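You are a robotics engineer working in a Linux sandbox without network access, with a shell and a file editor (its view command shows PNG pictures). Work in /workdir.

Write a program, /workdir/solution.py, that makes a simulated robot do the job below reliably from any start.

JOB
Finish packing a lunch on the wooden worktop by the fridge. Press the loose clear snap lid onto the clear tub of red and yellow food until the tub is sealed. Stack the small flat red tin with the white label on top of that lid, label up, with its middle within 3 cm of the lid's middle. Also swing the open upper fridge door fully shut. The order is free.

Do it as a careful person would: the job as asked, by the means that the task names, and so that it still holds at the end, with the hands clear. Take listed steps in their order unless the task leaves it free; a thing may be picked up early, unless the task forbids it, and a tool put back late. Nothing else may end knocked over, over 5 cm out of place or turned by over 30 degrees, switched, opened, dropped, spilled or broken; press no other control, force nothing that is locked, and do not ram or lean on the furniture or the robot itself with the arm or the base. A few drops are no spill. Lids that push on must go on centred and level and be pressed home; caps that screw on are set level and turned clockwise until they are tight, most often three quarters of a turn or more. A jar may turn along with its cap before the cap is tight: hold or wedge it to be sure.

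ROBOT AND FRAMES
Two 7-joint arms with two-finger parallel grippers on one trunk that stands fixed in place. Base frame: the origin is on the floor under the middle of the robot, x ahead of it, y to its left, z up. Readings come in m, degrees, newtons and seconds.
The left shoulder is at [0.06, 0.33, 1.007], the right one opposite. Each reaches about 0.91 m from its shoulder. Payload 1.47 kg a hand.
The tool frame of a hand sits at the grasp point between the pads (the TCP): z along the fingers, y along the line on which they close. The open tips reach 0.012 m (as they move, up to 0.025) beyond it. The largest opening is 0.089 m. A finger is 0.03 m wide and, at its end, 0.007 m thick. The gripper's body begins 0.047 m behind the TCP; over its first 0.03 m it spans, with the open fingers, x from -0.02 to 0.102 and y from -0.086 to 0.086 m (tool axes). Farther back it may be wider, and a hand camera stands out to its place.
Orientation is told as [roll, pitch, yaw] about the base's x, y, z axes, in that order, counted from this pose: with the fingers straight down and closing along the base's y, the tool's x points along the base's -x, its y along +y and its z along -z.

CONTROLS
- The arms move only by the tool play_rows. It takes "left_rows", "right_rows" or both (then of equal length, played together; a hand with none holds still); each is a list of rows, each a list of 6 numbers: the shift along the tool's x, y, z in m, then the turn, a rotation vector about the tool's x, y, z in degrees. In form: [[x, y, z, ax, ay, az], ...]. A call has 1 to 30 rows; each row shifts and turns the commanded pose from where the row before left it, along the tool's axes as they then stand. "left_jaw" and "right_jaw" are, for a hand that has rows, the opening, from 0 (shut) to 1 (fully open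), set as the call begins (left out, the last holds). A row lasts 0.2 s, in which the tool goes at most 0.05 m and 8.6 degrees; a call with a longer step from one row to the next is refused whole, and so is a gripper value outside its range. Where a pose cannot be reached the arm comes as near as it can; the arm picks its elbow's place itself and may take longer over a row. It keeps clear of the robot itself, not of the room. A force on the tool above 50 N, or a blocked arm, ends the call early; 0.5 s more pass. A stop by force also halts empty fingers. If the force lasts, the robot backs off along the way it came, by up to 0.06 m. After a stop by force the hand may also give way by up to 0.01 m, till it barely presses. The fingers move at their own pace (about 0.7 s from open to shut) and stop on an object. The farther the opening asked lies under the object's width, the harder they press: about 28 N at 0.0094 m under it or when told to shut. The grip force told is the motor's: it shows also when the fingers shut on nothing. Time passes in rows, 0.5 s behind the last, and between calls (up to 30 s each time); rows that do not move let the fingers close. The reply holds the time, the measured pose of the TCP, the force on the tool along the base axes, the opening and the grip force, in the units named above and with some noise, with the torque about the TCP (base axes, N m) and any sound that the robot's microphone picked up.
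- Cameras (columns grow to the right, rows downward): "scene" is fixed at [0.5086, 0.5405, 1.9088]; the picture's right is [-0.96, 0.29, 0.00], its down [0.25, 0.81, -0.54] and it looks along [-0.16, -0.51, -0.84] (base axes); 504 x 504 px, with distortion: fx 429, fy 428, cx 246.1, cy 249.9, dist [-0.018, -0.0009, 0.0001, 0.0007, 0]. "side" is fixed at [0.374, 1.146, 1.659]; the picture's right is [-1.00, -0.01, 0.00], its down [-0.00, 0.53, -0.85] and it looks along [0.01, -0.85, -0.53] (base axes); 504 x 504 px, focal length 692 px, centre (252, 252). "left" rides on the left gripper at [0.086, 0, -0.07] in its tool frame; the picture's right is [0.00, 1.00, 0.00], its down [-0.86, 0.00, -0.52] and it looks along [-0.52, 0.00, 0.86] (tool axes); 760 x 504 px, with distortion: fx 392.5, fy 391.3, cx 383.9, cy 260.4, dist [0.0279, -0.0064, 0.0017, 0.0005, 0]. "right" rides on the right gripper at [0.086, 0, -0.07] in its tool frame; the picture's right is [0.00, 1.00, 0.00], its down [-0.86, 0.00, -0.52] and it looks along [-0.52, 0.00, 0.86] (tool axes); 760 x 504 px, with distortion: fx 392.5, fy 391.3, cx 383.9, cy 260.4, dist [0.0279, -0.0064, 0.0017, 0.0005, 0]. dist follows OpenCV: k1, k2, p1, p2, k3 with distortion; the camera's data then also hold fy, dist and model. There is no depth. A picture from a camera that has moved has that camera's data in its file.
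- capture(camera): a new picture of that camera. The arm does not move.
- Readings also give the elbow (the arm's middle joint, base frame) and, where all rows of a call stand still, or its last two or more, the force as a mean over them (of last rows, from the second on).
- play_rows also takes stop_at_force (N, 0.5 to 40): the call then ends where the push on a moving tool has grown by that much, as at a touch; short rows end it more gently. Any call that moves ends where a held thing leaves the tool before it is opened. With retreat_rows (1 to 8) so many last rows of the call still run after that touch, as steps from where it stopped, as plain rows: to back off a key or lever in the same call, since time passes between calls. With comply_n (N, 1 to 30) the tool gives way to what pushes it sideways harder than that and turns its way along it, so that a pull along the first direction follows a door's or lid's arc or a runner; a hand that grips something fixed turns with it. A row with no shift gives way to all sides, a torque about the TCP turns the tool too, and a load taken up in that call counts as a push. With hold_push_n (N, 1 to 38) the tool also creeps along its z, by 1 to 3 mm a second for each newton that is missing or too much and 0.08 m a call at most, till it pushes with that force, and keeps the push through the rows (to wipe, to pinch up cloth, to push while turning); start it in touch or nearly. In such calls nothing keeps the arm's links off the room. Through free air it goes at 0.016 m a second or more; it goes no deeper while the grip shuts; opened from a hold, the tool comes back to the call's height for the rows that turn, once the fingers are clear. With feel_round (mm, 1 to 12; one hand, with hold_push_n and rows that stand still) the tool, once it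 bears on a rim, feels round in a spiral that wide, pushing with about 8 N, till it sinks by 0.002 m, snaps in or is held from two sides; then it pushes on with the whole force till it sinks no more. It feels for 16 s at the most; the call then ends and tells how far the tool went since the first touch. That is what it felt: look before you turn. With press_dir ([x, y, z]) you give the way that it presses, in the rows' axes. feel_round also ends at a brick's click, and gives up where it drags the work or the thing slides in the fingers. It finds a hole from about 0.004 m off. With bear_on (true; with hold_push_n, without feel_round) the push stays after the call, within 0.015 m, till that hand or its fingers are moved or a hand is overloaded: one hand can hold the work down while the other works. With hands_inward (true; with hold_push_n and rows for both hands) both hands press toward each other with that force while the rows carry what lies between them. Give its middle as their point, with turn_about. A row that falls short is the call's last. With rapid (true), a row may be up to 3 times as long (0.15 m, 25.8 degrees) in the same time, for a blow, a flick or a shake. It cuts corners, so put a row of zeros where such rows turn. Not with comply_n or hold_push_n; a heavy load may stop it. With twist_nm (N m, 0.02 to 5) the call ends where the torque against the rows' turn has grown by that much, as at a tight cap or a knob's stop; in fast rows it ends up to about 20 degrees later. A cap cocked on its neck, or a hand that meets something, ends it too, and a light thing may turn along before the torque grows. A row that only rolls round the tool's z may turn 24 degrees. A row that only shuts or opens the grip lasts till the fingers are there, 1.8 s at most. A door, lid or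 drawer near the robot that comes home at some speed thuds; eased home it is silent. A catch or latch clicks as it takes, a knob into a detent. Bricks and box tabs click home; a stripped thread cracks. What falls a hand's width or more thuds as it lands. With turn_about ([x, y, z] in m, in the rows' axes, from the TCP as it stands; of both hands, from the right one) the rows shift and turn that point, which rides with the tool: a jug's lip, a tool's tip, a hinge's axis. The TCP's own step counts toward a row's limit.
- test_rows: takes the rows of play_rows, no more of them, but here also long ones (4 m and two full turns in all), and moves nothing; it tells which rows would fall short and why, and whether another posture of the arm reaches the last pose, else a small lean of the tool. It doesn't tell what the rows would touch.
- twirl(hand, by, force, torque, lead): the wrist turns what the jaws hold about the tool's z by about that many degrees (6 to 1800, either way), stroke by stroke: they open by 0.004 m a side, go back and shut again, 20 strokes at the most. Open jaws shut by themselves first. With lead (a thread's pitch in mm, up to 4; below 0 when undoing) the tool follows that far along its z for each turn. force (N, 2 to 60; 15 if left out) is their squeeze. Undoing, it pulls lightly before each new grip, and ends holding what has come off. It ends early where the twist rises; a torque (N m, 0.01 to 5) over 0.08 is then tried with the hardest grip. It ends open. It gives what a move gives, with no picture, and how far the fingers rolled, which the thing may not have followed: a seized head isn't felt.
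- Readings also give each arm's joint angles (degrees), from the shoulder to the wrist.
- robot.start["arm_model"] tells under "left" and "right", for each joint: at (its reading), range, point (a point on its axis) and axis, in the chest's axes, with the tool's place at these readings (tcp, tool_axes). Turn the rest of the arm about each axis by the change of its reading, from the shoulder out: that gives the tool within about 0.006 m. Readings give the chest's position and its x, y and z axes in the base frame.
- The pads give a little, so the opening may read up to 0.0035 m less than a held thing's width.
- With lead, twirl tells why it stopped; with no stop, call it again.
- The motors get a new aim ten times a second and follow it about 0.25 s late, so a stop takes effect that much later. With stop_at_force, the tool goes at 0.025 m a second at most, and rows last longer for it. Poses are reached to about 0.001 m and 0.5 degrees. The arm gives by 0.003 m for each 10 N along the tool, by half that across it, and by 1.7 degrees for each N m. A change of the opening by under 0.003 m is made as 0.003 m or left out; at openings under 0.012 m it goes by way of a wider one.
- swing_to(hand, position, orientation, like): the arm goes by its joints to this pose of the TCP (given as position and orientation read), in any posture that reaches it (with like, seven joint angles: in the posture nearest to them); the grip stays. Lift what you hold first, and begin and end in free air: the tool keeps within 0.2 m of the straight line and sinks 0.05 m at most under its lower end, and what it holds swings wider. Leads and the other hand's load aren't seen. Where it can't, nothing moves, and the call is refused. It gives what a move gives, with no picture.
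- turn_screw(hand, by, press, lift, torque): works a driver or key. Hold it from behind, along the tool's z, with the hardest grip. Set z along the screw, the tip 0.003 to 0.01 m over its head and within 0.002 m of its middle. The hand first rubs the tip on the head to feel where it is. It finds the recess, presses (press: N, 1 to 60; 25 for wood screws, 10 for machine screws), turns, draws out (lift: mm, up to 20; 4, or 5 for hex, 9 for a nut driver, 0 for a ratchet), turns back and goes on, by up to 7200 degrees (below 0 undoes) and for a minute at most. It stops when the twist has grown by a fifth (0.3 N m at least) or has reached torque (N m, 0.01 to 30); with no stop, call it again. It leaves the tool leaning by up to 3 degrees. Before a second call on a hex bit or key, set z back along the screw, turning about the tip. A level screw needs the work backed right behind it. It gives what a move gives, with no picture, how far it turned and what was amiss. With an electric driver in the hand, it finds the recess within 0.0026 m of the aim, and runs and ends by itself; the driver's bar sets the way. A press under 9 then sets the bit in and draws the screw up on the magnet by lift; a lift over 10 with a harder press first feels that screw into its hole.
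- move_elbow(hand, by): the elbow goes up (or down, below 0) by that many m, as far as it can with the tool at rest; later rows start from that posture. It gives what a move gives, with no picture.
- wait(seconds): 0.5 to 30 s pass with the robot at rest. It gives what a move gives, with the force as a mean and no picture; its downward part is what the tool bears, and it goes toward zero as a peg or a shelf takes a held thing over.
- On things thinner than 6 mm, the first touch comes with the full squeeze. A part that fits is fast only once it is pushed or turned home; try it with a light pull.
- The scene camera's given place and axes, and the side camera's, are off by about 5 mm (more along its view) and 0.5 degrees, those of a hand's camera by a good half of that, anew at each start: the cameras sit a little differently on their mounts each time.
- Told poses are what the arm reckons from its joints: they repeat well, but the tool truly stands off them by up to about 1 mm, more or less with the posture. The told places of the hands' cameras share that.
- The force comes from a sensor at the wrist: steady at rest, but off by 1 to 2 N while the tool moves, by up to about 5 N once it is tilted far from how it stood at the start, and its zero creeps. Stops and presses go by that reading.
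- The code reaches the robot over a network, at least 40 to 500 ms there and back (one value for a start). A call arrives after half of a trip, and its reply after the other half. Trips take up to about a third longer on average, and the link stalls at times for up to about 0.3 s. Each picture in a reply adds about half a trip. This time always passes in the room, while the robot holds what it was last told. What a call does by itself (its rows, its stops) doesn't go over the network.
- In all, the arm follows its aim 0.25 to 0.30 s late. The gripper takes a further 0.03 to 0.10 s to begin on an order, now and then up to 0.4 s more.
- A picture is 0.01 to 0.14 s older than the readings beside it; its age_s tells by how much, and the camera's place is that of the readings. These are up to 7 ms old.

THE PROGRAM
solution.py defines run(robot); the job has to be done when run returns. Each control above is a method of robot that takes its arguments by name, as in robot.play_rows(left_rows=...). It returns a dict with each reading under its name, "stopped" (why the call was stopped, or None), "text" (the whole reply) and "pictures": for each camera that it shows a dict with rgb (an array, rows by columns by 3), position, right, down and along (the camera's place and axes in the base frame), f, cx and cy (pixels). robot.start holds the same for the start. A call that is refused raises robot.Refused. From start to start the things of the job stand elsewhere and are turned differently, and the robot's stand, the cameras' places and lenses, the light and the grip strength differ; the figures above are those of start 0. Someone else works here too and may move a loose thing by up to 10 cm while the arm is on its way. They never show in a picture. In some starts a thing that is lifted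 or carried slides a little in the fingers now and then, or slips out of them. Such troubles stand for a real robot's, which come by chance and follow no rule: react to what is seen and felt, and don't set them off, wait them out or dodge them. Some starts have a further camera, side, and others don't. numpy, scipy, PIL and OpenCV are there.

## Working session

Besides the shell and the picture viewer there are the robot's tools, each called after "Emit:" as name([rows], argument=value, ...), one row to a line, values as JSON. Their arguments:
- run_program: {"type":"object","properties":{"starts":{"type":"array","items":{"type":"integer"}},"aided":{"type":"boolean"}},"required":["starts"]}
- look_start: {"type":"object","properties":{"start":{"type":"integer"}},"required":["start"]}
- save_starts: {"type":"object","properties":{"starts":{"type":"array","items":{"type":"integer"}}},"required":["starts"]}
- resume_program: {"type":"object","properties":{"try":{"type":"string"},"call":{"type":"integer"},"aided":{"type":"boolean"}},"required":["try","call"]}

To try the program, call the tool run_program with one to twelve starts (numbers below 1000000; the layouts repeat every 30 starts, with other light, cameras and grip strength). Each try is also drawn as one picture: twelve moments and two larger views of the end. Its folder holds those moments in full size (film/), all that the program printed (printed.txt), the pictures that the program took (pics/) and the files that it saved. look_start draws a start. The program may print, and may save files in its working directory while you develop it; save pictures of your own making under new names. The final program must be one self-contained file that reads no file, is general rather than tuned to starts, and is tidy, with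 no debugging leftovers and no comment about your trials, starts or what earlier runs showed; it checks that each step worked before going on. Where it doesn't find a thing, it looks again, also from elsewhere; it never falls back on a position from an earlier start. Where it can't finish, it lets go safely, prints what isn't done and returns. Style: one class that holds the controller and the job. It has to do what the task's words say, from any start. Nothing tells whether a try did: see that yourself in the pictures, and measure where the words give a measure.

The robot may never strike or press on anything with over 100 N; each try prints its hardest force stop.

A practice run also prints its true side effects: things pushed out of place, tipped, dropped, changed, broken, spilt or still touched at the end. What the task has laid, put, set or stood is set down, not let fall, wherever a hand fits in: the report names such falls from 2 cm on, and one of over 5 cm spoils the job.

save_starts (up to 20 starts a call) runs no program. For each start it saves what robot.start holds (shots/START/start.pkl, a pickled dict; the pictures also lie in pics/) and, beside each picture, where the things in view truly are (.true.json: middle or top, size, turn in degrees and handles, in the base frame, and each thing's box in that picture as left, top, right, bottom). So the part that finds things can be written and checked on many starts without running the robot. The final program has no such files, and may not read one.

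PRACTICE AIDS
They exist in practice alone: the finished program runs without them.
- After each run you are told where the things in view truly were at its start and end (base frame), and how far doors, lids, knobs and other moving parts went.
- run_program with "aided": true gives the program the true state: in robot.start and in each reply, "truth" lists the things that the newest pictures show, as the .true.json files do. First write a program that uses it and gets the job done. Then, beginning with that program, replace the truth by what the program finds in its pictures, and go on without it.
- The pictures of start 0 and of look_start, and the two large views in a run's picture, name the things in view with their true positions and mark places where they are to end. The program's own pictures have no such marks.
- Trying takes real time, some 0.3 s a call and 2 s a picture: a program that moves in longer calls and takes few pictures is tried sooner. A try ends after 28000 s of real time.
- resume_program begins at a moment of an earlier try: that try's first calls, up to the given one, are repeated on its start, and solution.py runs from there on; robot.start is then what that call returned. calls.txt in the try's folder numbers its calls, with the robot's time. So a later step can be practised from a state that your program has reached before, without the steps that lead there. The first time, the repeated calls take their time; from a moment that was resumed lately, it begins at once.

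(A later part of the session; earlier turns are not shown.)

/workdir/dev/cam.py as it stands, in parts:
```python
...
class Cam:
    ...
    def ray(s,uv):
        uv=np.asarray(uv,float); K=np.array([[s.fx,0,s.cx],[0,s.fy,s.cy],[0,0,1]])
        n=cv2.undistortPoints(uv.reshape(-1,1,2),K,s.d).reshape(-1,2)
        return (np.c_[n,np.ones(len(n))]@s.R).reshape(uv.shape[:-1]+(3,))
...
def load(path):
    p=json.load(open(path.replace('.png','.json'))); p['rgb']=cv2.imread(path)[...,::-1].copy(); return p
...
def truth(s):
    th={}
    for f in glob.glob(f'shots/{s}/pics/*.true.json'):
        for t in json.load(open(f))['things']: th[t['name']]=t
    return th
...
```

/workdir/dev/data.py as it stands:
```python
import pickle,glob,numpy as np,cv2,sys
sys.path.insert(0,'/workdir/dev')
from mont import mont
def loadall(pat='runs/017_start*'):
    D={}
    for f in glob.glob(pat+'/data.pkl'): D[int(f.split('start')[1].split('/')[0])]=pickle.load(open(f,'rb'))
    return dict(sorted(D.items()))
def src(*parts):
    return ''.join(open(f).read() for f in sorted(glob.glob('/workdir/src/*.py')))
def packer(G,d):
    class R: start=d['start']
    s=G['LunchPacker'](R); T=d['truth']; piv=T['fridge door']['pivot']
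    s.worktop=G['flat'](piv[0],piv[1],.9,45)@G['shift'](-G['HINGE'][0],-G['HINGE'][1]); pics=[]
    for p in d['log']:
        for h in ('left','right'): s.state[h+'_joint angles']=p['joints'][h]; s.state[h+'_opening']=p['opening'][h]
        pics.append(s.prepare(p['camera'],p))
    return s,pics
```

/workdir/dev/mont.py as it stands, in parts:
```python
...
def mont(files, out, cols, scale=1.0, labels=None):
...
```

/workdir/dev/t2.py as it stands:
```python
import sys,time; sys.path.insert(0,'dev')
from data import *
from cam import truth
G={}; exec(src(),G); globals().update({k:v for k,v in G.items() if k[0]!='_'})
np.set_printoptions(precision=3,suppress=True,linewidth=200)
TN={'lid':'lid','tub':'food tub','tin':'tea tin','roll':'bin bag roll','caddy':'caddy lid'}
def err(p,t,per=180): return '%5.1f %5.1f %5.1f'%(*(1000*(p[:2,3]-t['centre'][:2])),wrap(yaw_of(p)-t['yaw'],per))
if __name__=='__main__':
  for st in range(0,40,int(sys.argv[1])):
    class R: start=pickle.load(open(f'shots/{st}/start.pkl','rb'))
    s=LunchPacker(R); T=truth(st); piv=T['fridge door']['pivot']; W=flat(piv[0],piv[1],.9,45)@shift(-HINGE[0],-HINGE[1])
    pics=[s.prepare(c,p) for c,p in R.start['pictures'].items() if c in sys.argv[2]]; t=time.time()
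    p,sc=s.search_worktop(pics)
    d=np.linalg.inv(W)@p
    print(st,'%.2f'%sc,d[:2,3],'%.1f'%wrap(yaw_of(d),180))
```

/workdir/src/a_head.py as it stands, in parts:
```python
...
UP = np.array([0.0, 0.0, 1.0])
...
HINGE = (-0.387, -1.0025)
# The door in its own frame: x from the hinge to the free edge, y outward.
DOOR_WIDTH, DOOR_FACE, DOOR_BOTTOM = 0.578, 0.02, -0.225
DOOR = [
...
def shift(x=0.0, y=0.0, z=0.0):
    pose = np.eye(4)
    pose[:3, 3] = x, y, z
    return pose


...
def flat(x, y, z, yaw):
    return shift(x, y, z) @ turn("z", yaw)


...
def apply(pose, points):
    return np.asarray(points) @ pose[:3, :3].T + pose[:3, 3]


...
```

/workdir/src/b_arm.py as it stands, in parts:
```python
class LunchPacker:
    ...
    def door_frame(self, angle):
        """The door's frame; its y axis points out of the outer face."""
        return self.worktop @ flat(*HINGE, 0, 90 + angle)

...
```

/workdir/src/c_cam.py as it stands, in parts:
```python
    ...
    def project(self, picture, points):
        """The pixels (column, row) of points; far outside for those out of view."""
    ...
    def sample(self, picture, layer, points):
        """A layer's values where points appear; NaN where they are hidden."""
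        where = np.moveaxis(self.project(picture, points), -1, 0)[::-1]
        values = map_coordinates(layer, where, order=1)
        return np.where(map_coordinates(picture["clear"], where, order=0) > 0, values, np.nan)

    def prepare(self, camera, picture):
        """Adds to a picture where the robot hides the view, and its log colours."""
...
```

View /workdir/v/a.png

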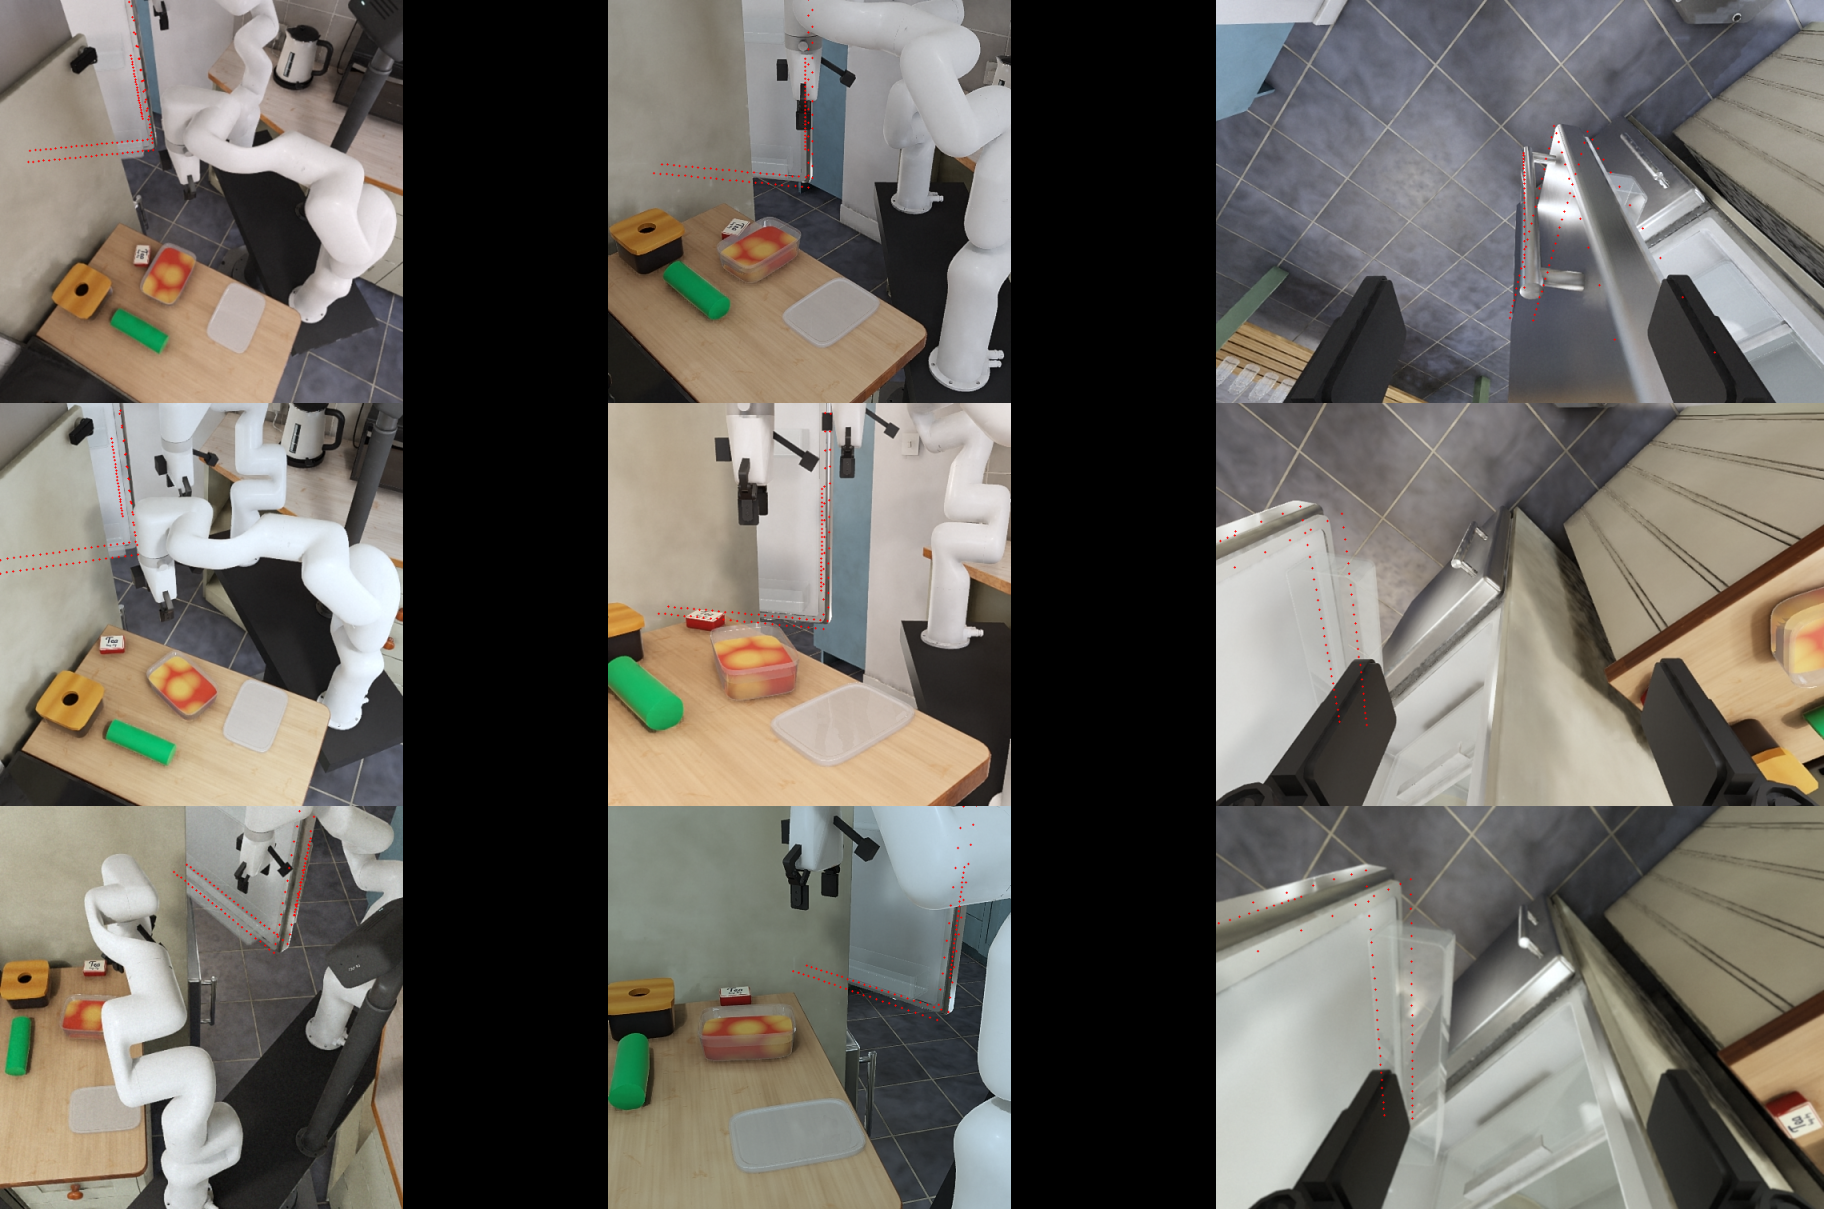

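```bash
cd /workdir/dev; cat > t9.py <<'E'
from t2 import *
ims=[]
print(truth(0)['fridge door'])
print([ (k,v.get('centre')) for k,v in truth(0).items()])
for st in range(30):
    R=pickle.load(open(f'shots/{st}/start.pkl','rb')); T=truth(st); piv=T['fridge door']['pivot']; W=flat(piv[0],piv[1],.9,45)@shift(-HINGE[0],-HINGE[1])
    F=W@flat(*HINGE,0,125); print(st,apply(np.linalg.inv(F),R['pictures']['right']['position']),end='; ')
mont([f'shots/{s}/pics/000_right.png' for s in (0,1,2,3,9,20)],'v/a.png',2,1,labels=[0,1,2,3,9,20])
E
python3 t9.py
```

```text
{'name': 'fridge door', 'centre': [0.669, -0.622, 1.262], 'handles': [[0.405, -0.658, 0.924]], 'moves': 'turns', 'axis': [0.0, 0.0, 1.0], 'pivot': [0.952, -0.683, 1.265], 'now': 35.0, 'shut_open': [0.0, 112.0], 'box': [-18, 157, 73, 453]}
[('fridge door', [0.669, -0.622, 1.262]), ('food tub', [0.486, 0.165, 0.927]), ('tea tin', [0.55, 0.073, 0.913]), ('lid', [0.332, 0.332, 0.905]), ('caddy lid', [0.732, 0.152, 0.968]), ('bin bag roll', [0.605, 0.293, 0.922])]
0 [0.748 0.112 0.4  ]; 1 [0.8   0.093 0.329]; 2 [0.745 0.109 0.353]; 3 [ 0.715 -0.389  0.362]; 4 [ 0.736 -0.319  0.348]; 5 [ 0.722 -0.359  0.367]; 6 [ 0.78  -0.339  0.323]; 7 [ 0.741 -0.26   0.308]; 8 [0.798 0.091 0.332]; 9 [ 0.777 -0.348  0.357]; 10 [ 0.777 -0.347  0.338]; 11 [ 0.641 -0.215  0.336]; 12 [0.785 0.079 0.372]; 13 [ 0.777 -0.348  0.303]; 14 [ 0.751 -0.267  0.33 ]; 15 [0.752 0.032 0.344]; 16 [ 0.773 -0.358  0.397]; 17 [0.737 0.101 0.299]; 18 [0.751 0.115 0.345]; 19 [ 0.769 -0.37   0.368]; 20 [ 0.684 -0.217  0.328]; 21 [0.739 0.103 0.305]; 22 [ 0.772 -0.36   0.34 ]; 23 [0.797 0.074 0.299]; 24 [ 0.776 -0.352  0.383]; 25 [0.739 0.103 0.335]; 26 [0.744 0.109 0.309]; 27 [ 0.742 -0.351  0.312]; 28 [ 0.778 -0.346  0.404]; 29 [0.749 0.113 0.332]; 
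```

View /workdir/v/a.png

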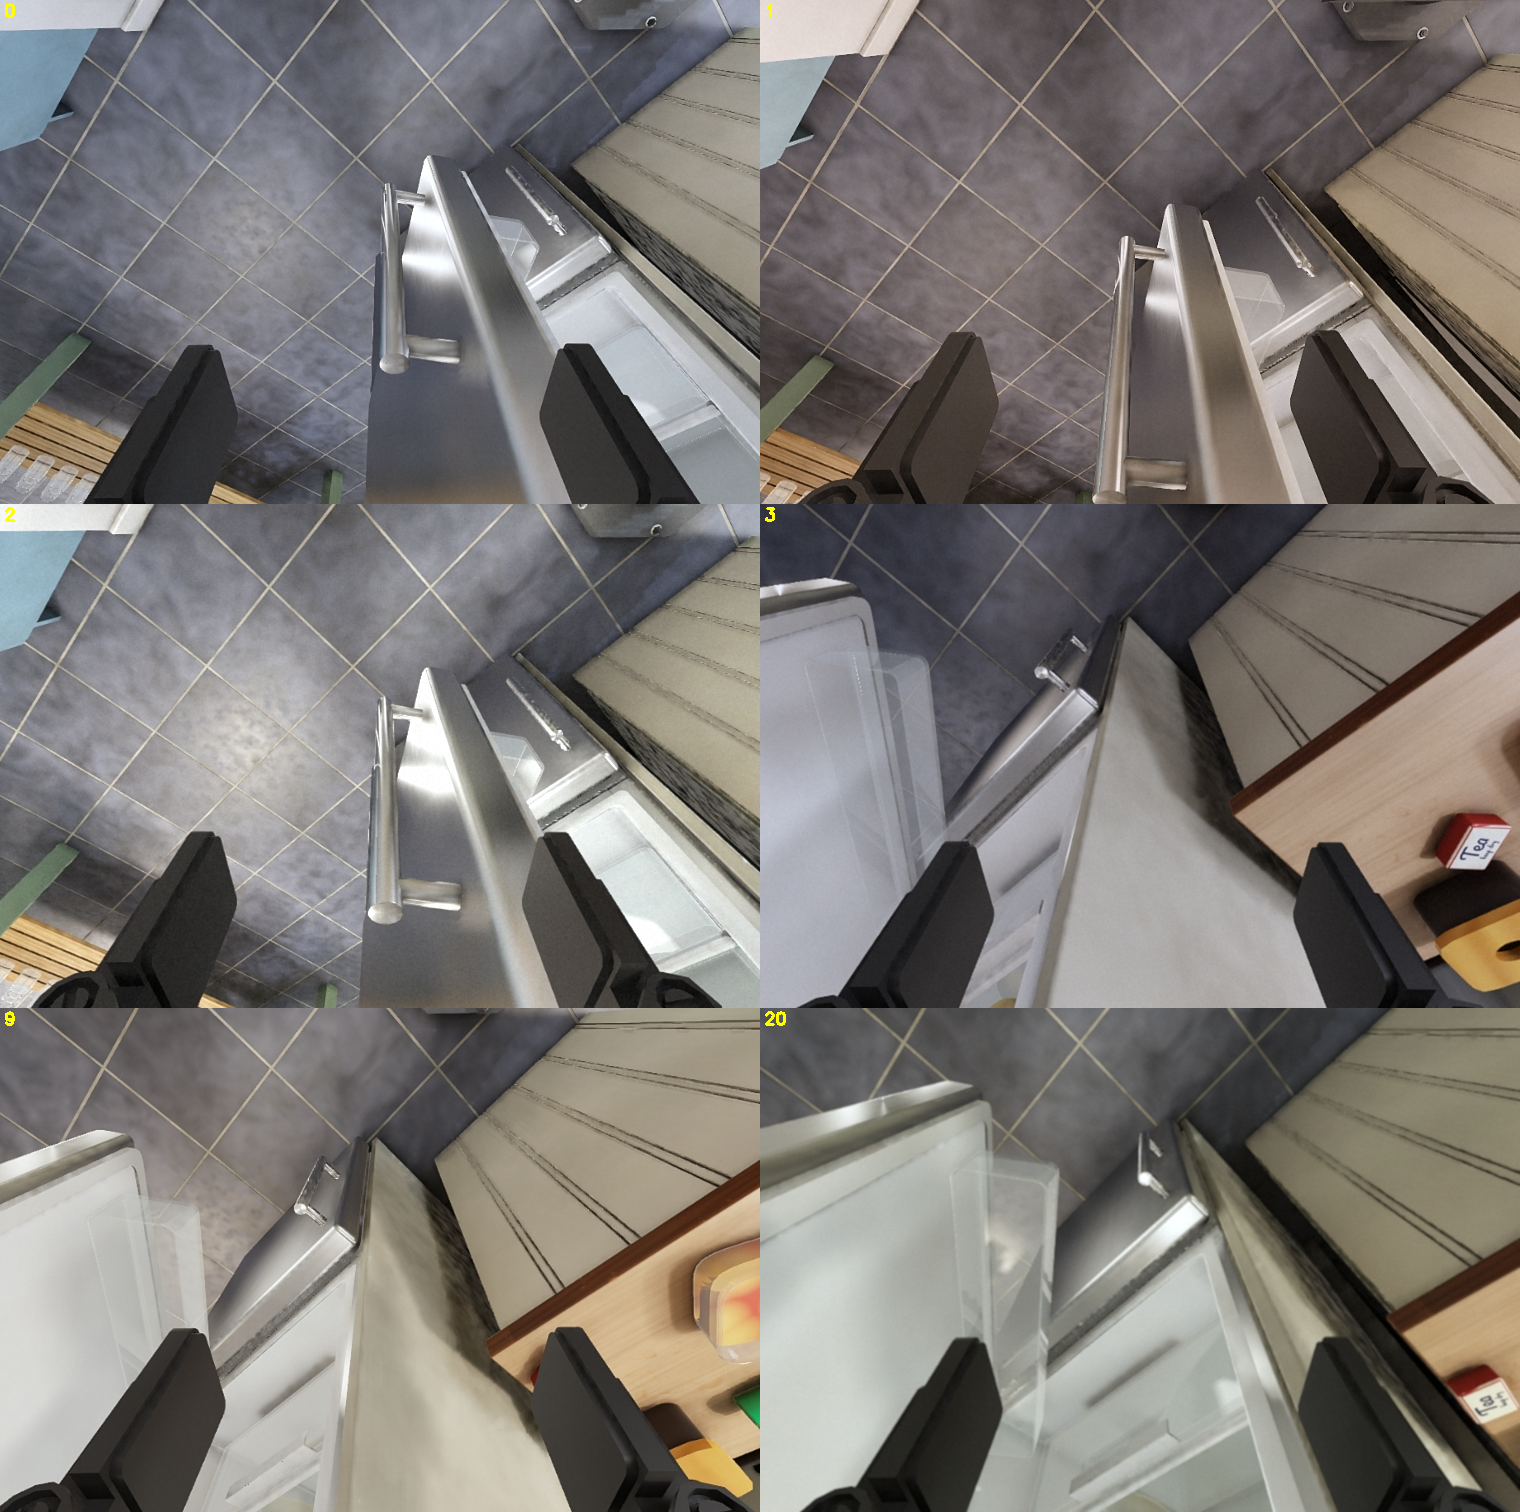

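```bash
cd /workdir/dev; cat > t9.py <<'E'
from t2 import *
from cam import Cam
def tri(obs):
    A=np.zeros((3,3)); b=np.zeros(3); rs=[]
    for st,px in obs:
        R=pickle.load(open(f'shots/{st}/start.pkl','rb')); T=truth(st); piv=T['fridge door']['pivot']; F=np.linalg.inv(flat(piv[0],piv[1],.9,170))
        c=Cam(R['pictures']['right']); d=F[:3,:3]@c.ray(np.array(px,float)); o=apply(F,c.o); d/=np.linalg.norm(d); M=np.eye(3)-np.outer(d,d); A+=M; b+=M@o; rs.append((M,o))
    p=np.linalg.solve(A,b); return p,[float(np.linalg.norm(M@(p-o)).round(4)) for M,o in rs]
print('outer',tri([(0,(430,156)),(1,(410,204)),(2,(428,164)),(9,(112,122)),(20,(195,73)),(3,(62,75))]))
print('inner',tri([(0,(463,171)),(1,(440,208)),(2,(461,178)),(9,(132,127)),(20,(212,78)),(3,(90,79))]))
print('handle top',tri([(0,(392,362)),(1,(348,497)),(2,(385,408))]))
E
python3 t9.py
```

```text
outer (array([ 0.584,  0.012, -0.219]), [0.002, 0.0062, 0.0041, 0.0092, 0.0066, 0.0065])
inner (array([ 0.588, -0.032, -0.189]), [0.0127, 0.0071, 0.0103, 0.0123, 0.0087, 0.003])
handle top (array([0.539, 0.07 , 0.189]), [0.0016, 0.0006, 0.0022])
```

```bash
cd /workdir; cat >> src/d_see.py <<'E'

    def door_scores(self, pictures, angles):
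        """How well the edges of the door's free end show at each angle, up to 1."""
        corners = np.array([(0.45, 0.012, 0), (DOOR_WIDTH, 0.012, 0), (DOOR_WIDTH, -0.035, 0), (0.45, -0.035, 0),
                            (DOOR_WIDTH, 0.012, 0.25), (DOOR_WIDTH, -0.035, 0.25)]) + DOOR_BOTTOM * UP
        lines = np.array([np.linspace(corners[a], corners[b], 15) for a, b in ((0, 1), (1, 2), (2, 3), (1, 4), (2, 5))])
        lines = np.array([apply(self.door_frame(angle), lines) for angle in angles])
        scores = []
        for picture in pictures:
            light = cv2.GaussianBlur(picture["log"].mean(2), (0, 0), picture["f"] / 200)
            slope = np.stack([self.sample(picture, layer, lines) for layer in np.gradient(light)], -1)
            along = np.gradient(self.project(picture, lines), axis=2)
            along /= np.linalg.norm(along, axis=-1, keepdims=True) + 1e-9
            across = np.nan_to_num((slope * along * [1, -1]).sum(-1) / (np.linalg.norm(slope, axis=-1) + 0.02))
            scores.append(np.abs(across.mean(2)).mean(1))
        return np.mean(scores, 0)
E
sed -i 's/DOOR_WIDTH, DOOR_FACE, DOOR_BOTTOM = 0.578, 0.02, -0.225/DOOR_WIDTH, DOOR_FACE, DOOR_BOTTOM = 0.582, 0.02, -0.22/' src/a_head.py
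cd dev; cat > t9.py <<'E'
from t2 import *
A=np.arange(0,100,.5); rng=np.random.default_rng(0)
for cams in ('right','scene','right,scene','right,scene,side'):
  out=[]
  for st in range(40):
    class R: start=pickle.load(open(f'shots/{st}/start.pkl','rb'))
    s=LunchPacker(R); T=truth(st); piv=T['fridge door']['pivot']; s.worktop=flat(piv[0],piv[1],.9,45)@shift(-HINGE[0],-HINGE[1])@flat(*rng.normal(0,.001,2),0,rng.normal(0,.25))
    pics=[s.prepare(c,p) for c,p in R.start['pictures'].items() if c in cams]
    sc=s.door_scores(pics,A); k=sc.argmax(); out.append('%.0f/%.2f/%.2f'%(A[k],sc[k],sc[np.abs(A-A[k])>6].max()))
  print(cams,' '.join(out))
E
python3 t9.py
```

```text
right 2/0.55/0.44 2/0.56/0.53 2/0.69/0.45 35/0.40/0.40 0/0.46/0.39 0/0.46/0.31 8/0.45/0.43 2/0.46/0.38 35/0.55/0.46 36/0.38/0.38 8/0.47/0.36 1/0.56/0.41 2/0.53/0.41 2/0.38/0.33 2/0.51/0.43 2/0.53/0.44 7/0.51/0.47 2/0.53/0.42 2/0.55/0.45 6/0.37/0.33 2/0.46/0.40 2/0.60/0.44 2/0.38/0.34 2/0.49/0.33 8/0.42/0.38 2/0.57/0.42 2/0.72/0.46 6/0.42/0.34 36/0.47/0.45 3/0.73/0.45 2/0.62/0.45 2/0.69/0.47 7/0.43/0.40 1/0.48/0.43 2/0.46/0.44 8/0.42/0.34 2/0.69/0.48 2/0.49/0.45 3/0.56/0.45 2/0.62/0.41
scene 4/0.31/0.29 34/0.58/0.50 100/0.45/0.19 30/0.45/0.41 34/0.54/0.21 38/0.33/0.33 38/0.45/0.40 24/0.30/0.23 0/0.42/0.19 4/0.34/0.18 33/0.61/0.50 58/0.40/0.35 54/0.41/0.38 38/0.39/0.30 37/0.63/0.50 54/0.54/0.39 37/0.55/0.47 48/0.52/0.52 56/0.44/0.36 37/0.55/0.48 38/0.40/0.37 36/0.51/0.35 54/0.43/0.35 58/0.28/0.25 40/0.40/0.35 48/0.49/0.37 34/0.61/0.51 28/0.40/0.26 36/0.61/0.59 37/0.51/0.49 2/0.39/0.26 38/0.46/0.45 50/0.41/0.38 0/0.17/0.12 2/0.22/0.16 43/0.38/0.38 59/0.50/0.50 2/0.36/0.29 33/0.59/0.53 52/0.52/0.44
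right,scene 2/0.39/0.30 36/0.56/0.50 2/0.38/0.33 35/0.41/0.37 36/0.42/0.27 1/0.35/0.34 38/0.39/0.38 2/0.31/0.27 2/0.43/0.27 2/0.33/0.22 36/0.45/0.37 0/0.38/0.35 2/0.42/0.33 37/0.35/0.34 1/0.43/0.36 2/0.45/0.34 35/0.40/0.34 35/0.47/0.45 2/0.47/0.33 36/0.44/0.32 38/0.38/0.35 35/0.45/0.30 1/0.33/0.26 2/0.30/0.19 36/0.38/0.33 2/0.51/0.35 36/0.52/0.45 1/0.30/0.30 36/0.53/0.38 36/0.41/0.33 2/0.52/0.33 0/0.44/0.40 35/0.39/0.33 1/0.28/0.22 2/0.33/0.25 2/0.33/0.32 3/0.47/0.43 2/0.43/0.33 36/0.51/0.40 2/0.47/0.38
right,scene,side 2/0.38/0.29 36/0.52/0.36 40/0.29/0.27 35/0.44/0.30 35/0.46/0.27 37/0.42/0.27 38/0.43/0.33 36/0.35/0.29 2/0.34/0.32 36/0.33/0.27 36/0.47/0.29 1/0.39/0.33 36/0.47/0.33 2/0.30/0.27 36/0.48/0.41 40/0.47/0.38 36/0.53/0.35 2/0.43/0.40 2/0.40/0.38 36/0.44/0.35 34/0.37/0.31 36/0.49/0.30 35/0.36/0.23 2/0.30/0.27 36/0.41/0.25 42/0.48/0.48 35/0.47/0.37 35/0.37/0.30 36/0.49/0.35 36/0.46/0.33 2/0.44/0.36 36/0.44/0.33 37/0.33/0.32 0/0.32/0.28 36/0.36/0.22 1/0.35/0.34 36/0.41/0.36 2/0.37/0.35 36/0.33/0.29 2/0.46/0.37
```

```bash
cd /workdir/dev; cat lib.py; echo ------; cat e9.py; echo -----; cat e8.py; echo ----; cat e4.py e5.py
```

```text
import numpy as np, cv2, pickle, time
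from scipy.spatial.transform import Rotation as Rot
R0=np.diag([-1.,1,-1])
U=np.array([1,1,0])/2**.5; V=np.array([-1,1,0])/2**.5; Z=np.array([0,0,1.])
def rpy2R(o): return Rot.from_euler('xyz',o,degrees=True).as_matrix()@R0
def R2rpy(R): return Rot.from_matrix(R@R0.T).as_euler('xyz',degrees=True)
def unit(a): a=np.asarray(a,float); return a/np.linalg.norm(a)
def hd(a): return np.array([np.cos(np.radians(a)),np.sin(np.radians(a)),0])
def frame(z,x):
    z=unit(z); x=unit(np.asarray(x,float)-np.dot(x,z)*z); return np.c_[x,np.cross(z,x),z]
def uv(u,v,z): return u*U+v*V+z*Z
class B:
    def __init__(s,robot): s.r=robot; s.s=robot.start; s.truth={t['name']:t for t in s.s.get('truth',[])}
    def up(s,o,tag=''):
        s.s=o
        for t in o.get('truth',[]) or []: s.truth[t['name']]=t
        return o
    def pose(s,h): return np.array(s.s[h+'_position']),rpy2R(s.s[h+'_orientation'])
    def show(s,h,tag=''):
        o=s.s; p=np.array(o[h+'_position'])
        print(tag,'t',o['t'],h,'p',p,'uv %.4f %.4f'%(p@U,p@V),'o',o[h+'_orientation'],'F',o[h+'_contact_force'],'T',o[h+'_wrist_torque'],'op',o[h+'_opening'],o[h+'_grasp_force'],'q',o[h+'_joint angles'],'el',o[h+'_elbow'],'STOP' if o['stopped'] else '',o['stopped'] or '',{k:v for k,v in o.items() if 'sound' in k or 'hear' in k})
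    def path(s,p0,R0_,p,R,step=.04,turn=8,n=None):
        rv=Rot.from_matrix(R0_.T@R).as_rotvec()
        n=n or max(1,int(np.ceil(max(np.linalg.norm(p-p0)/step,np.degrees(np.linalg.norm(rv))/turn))))
        return [(p0+(p-p0)*k/n,R0_@Rot.from_rotvec(rv*k/n).as_matrix()) for k in range(1,n+1)]
    def rows(s,p0,R0_,poses):
        out=[]
        for p,R in poses:
            out.append([float(x) for x in np.r_[R0_.T@(p-p0),Rot.from_matrix(R0_.T@R).as_rotvec(degrees=True)]]); p0,R0_=p,R
        return out
    def go(s,h,p=None,R=None,jaw=None,step=.04,turn=8,tag='',**kw):
        p0,Ra=s.pose(h); p=p0 if p is None else np.asarray(p,float); R=Ra if R is None else R
        rows=s.rows(p0,Ra,s.path(p0,Ra,p,R,step,turn))
        for i in range(0,len(rows),30):
            a={h+'_rows':rows[i:i+30]}
            if jaw is not None: a[h+'_jaw']=jaw
            s.up(s.r.play_rows(**a,**kw))
            if s.s['stopped']: break
        s.show(h,tag); return s.s
    def swing(s,h,p,R,like=None,tag=''):
        kw={} if like is None else {'like':[float(x) for x in like]}
        s.up(s.r.swing_to(hand=h,position=[float(x) for x in p],orientation=[float(x) for x in R2rpy(R)],**kw)); s.show(h,tag)
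    def cap(s,c):
        o=s.r.capture(camera=c)
        for t in o.get('truth',[]) or []: s.truth[t['name']]=t
        return o['pictures'][c]
    def both(s,poses,tag='',**kw):
        a={}
        for h in poses:
            p0,Ra=s.pose(h); a[h+'_rows']=s.rows(p0,Ra,poses[h])
        s.up(s.r.play_rows(**a,**kw))
        for h in poses: s.show(h,tag)
        return s.s
    def tr(s,*names):
        for n in names:
            t=s.truth.get(n); 
            if t: print('   TRUE',n,t.get('centre'),t.get('yaw'),t.get('tilt'),t.get('foot_top_z'),t.get('now'),{k:v for k,v in t.items() if k not in ('name','centre','yaw','tilt','foot_top_z','now','size','box','handles','moves','axis','pivot','shut_open')})
    def extra(s):
        ls=[l for l in s.s['text'].split('\n') if not l.startswith(('left_','right_','chest','t:','left joints','right joints'))]
        if ls: print('   TEXT',ls)
------
def run(robot):
    b=B(robot); H=('left','right')
    np.set_printoptions(precision=4,suppress=True,linewidth=200)
    b.cap('side')
    def Rz(a): return Rot.from_euler('z',a,degrees=True).as_matrix()
    def Ry(a): return Rot.from_euler('y',a,degrees=True).as_matrix()
    c0=np.array(b.truth['lid']['centre']); rel={h:(Rz(-45)@(b.pose(h)[0]-c0),Rz(-45)@b.pose(h)[1]) for h in H}
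    for h in H: rel[h][0][2]=0.0205
    def sh(tag):
        o=b.s; print(tag,'L',o['left_position'][2],o['left_contact_force'],'R',o['right_position'][2],o['right_contact_force'],o['stopped'] and o['stopped'][:60],o.get('heard'))
    def tr(tag=''):
        b.cap('side'); l=b.truth['lid']; t=b.truth['food tub']; d=Rz(-48)@(np.array(l['centre'])-t['centre'])*1000
        print('    ',tag,'lid-tub %.1f %.1f yaw %.0f'%(d[0],d[1],l['yaw']-t['yaw']-180),'tilt',l['tilt'],l['foot_top_z'],t['centre'],t['yaw'])
        return l['foot_top_z'][1]<.9595
    def to(c,Q,n,gap=0,**kw):
        a={}
        for h,sg in zip(H,(1,-1)):
            p,R=b.pose(h); a[h+'_rows']=b.rows(p,R,b.path(p,R,c+Q@(rel[h][0]+[sg*gap,0,0]),Q@rel[h][1],n=n))
        b.up(robot.play_rows(**a,**kw))
    T=np.array(b.truth['food tub']['centre']); T[2]=.974
    to(T,Rz(48),12,hands_inward=True,hold_push_n=8); sh('carry'); tr()
    for da,dw,dy,e in [(0,0,0,1),(2,2,0,1),(-2,-2,0,1),(0,0,2,1),(3,-3,-2,1),(-3,3,2,1),(0,0,0,-1),(2,2,0,-1),(-2,-2,0,-1),(0,0,2,-1),(3,-3,-2,-1),(-3,3,2,-1)]:
        t=b.truth['food tub']; T=np.array(t['centre']); ty=t['yaw']+180
        G=T+Rz(ty)@[da,dw,0]/1000; G[2]=.9535; Y=Rz(ty+dy)
        def hook(tilt,out,up):
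            Q=Y@Ry(e*tilt); P=G+Y@[e*(.0855+out),0,up]; return P-Q@[e*.0855,0,0],Q
        print('OFF',da,dw,dy,e)
        to(*hook(12,.008,.010),6,hands_inward=True,hold_push_n=8); 
        to(*hook(12,.008,.001),4); sh('  low')
        to(*hook(12,-.004,.001),8); sh('  slid'); tr('slid')
        to(*hook(4,-.004,.001),6); sh('  half')
        to(*hook(0,-.003,.0005),6); sh('  level'); tr('level')
        if max(b.s[h+'_contact_force'][2] for h in H)>3: to(*hook(0,-.003,.004),3); sh('  eased'); up=.004
        else: up=.0005
        to(*hook(0,-.003,up),3,gap=.008); ok=tr('released'); print('   OK' if ok else '   FAIL')
        l=b.truth['lid']; C=np.array(l['centre'])
        to(C,Rz(l['yaw']),3,gap=.004)
        z=[[0]*6]*8
        b.up(robot.play_rows(left_rows=z,right_rows=z,hands_inward=True,hold_push_n=8))
        C[2]=.966
        to(C,Rz(l['yaw']),4,hands_inward=True,hold_push_n=8)
-----
def run(robot):
    b=B(robot); H=('left','right')
    np.set_printoptions(precision=4,suppress=True,linewidth=200)
    b.cap('side')
    def Rz(a): return Rot.from_euler('z',a,degrees=True).as_matrix()
    c0=np.array(b.truth['lid']['centre']); rel={h:(Rz(-45)@(b.pose(h)[0]-c0),Rz(-45)@b.pose(h)[1]) for h in H}
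    def sh(tag):
        o=b.s; print(tag,'L',o['left_position'][2],o['left_contact_force'],'R',o['right_position'][2],o['right_contact_force'],o['stopped'] and o['stopped'][:60],o.get('heard'))
    def tr():
        b.cap('side'); l=b.truth['lid']; t=b.truth['food tub']; d=Rz(-48)@(np.array(l['centre'])-t['centre'])*1000
        print('     lid-tub %.1f %.1f yaw %.0f'%(d[0],d[1],l['yaw']-t['yaw']-180),'tilt',l['tilt'],l['foot_top_z'],t['centre'],t['yaw'])
    def to(c,yaw,n,gap=0,**kw):
        a={}
        for h,sg in zip(H,(1,-1)):
            p,R=b.pose(h); a[h+'_rows']=b.rows(p,R,b.path(p,R,c+Rz(yaw)@(rel[h][0]+[sg*gap,0,0]),Rz(yaw)@rel[h][1],n=n))
        b.up(robot.play_rows(**a,**kw))
    T=np.array(b.truth['food tub']['centre']); T[2]=.974
    to(T,48,12,hands_inward=True,hold_push_n=8); sh('carry'); tr()
    for da,dw,dy in [(0,0,0),(2,0,0),(4,0,0),(-4,0,0),(0,2,0),(0,3,0),(0,4,0),(0,-2,0),(0,-3,0),(0,-4,0),(0,0,2),(0,0,4),(0,0,-3),(0,0,0)]:
        t=b.truth['food tub']; T=np.array(t['centre']); ty=t['yaw']+180
        G=T+Rz(ty)@[da,dw,0]/1000; G[2]=.966
        to(G,ty+dy,4,hands_inward=True,hold_push_n=8); print('OFF',da,dw,dy); tr()
        G[2]=.954
        to(G,ty+dy,8); sh('  down'); tr()
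        to(G,ty+dy,3,gap=.008); tr()
        l=b.truth['lid']; C=np.array(l['centre'])
        to(C,l['yaw'],3,gap=.004)
        z=[[0]*6]*8
        b.up(robot.play_rows(left_rows=z,right_rows=z,hands_inward=True,hold_push_n=8))
        C[2]=.966
        to(C,l['yaw'],4,hands_inward=True,hold_push_n=8)
----
def run(robot):
    b=B(robot); arms={h:Arm(robot.start,h) for h in ('left','right')}
    np.set_printoptions(precision=4,suppress=True,linewidth=200)
    b.go('right',[.22,-.55,1.05])
    b.go('left',[.36,0.1,1.25],rpy2R([0,0,45]))
    b.go('left',[.50,0.3,1.35],rpy2R([0,-65,20])); b.cap('left')
    b.go('left',[.45,0.45,1.35],rpy2R([0,-65,70])); b.cap('left')
    b.go('left',[.30,0.1,1.25],rpy2R([0,0,120]))
    b.go('left',[.30,0.1,1.25],rpy2R([0,0,250]))
    b.go('left',[.28,-.12,1.35],rpy2R([0,-65,260])); b.cap('left')
    b.go('left',[.14,-.16,1.40],rpy2R([0,-65,245])); b.cap('left')
    b.go('left',[.34,-.12,1.35],rpy2R([0,-60,290])); b.cap('left')
    for n,t in b.truth.items(): print({k:v for k,v in t.items() if k!='box'})
def run(robot):
    b=B(robot)
    np.set_printoptions(precision=4,suppress=True,linewidth=200)
    L=uv(.4695,0,0); 
    RL=rpy2R([0,0,225]); 
    RR=Rot.from_rotvec(V*np.radians(-20)).as_matrix()@rpy2R([0,0,135])
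    print(RR)
    b.go('left',[.39,.25,1.1],rpy2R([0,0,110]))
    b.go('left',L+U*(.0915+.015+.006)+1.0*Z,RL,jaw=.5)
    b.go('right',L-U*(.0915+.05)+1.05*Z,RR,jaw=0)
    tipR=L-U*(.0915+.005+.006)+.9035*Z
    b.go('right',tipR-RR[:,2]*.0246+.03*Z)
    b.go('left',L+U*(.0915+.015+.006)+.925*Z,RL,step=.01)
    b.go('right',tipR-RR[:,2]*.0246,RR,step=.01)
    b.cap('left'); b.cap('right'); b.cap('side'); b.tr('lid')
    z=[[0,0,0,0,0,0]]*10
    b.up(robot.play_rows(left_rows=z,right_rows=z,hands_inward=True,hold_push_n=6)); b.show('left','sq'); b.show('right','sq'); b.extra()
    b.up(robot.wait(seconds=1)); b.show('left','w'); b.show('right','w')
    b.cap('left'); b.cap('right'); b.tr('lid')
    def mv(d,n,**kw):
        b.both({h:b.path(*b.pose(h),b.pose(h)[0]+d,b.pose(h)[1],n=n) for h in ('left','right')},tag='mv',**kw); b.extra()
    mv(.015*Z,5); b.cap('left'); b.tr('lid')
    mv(.055*Z,8); b.cap('left'); b.cap('right'); b.cap('side'); b.tr('lid')
    mv(-.1*V,10); b.cap('left'); b.tr('lid')
```

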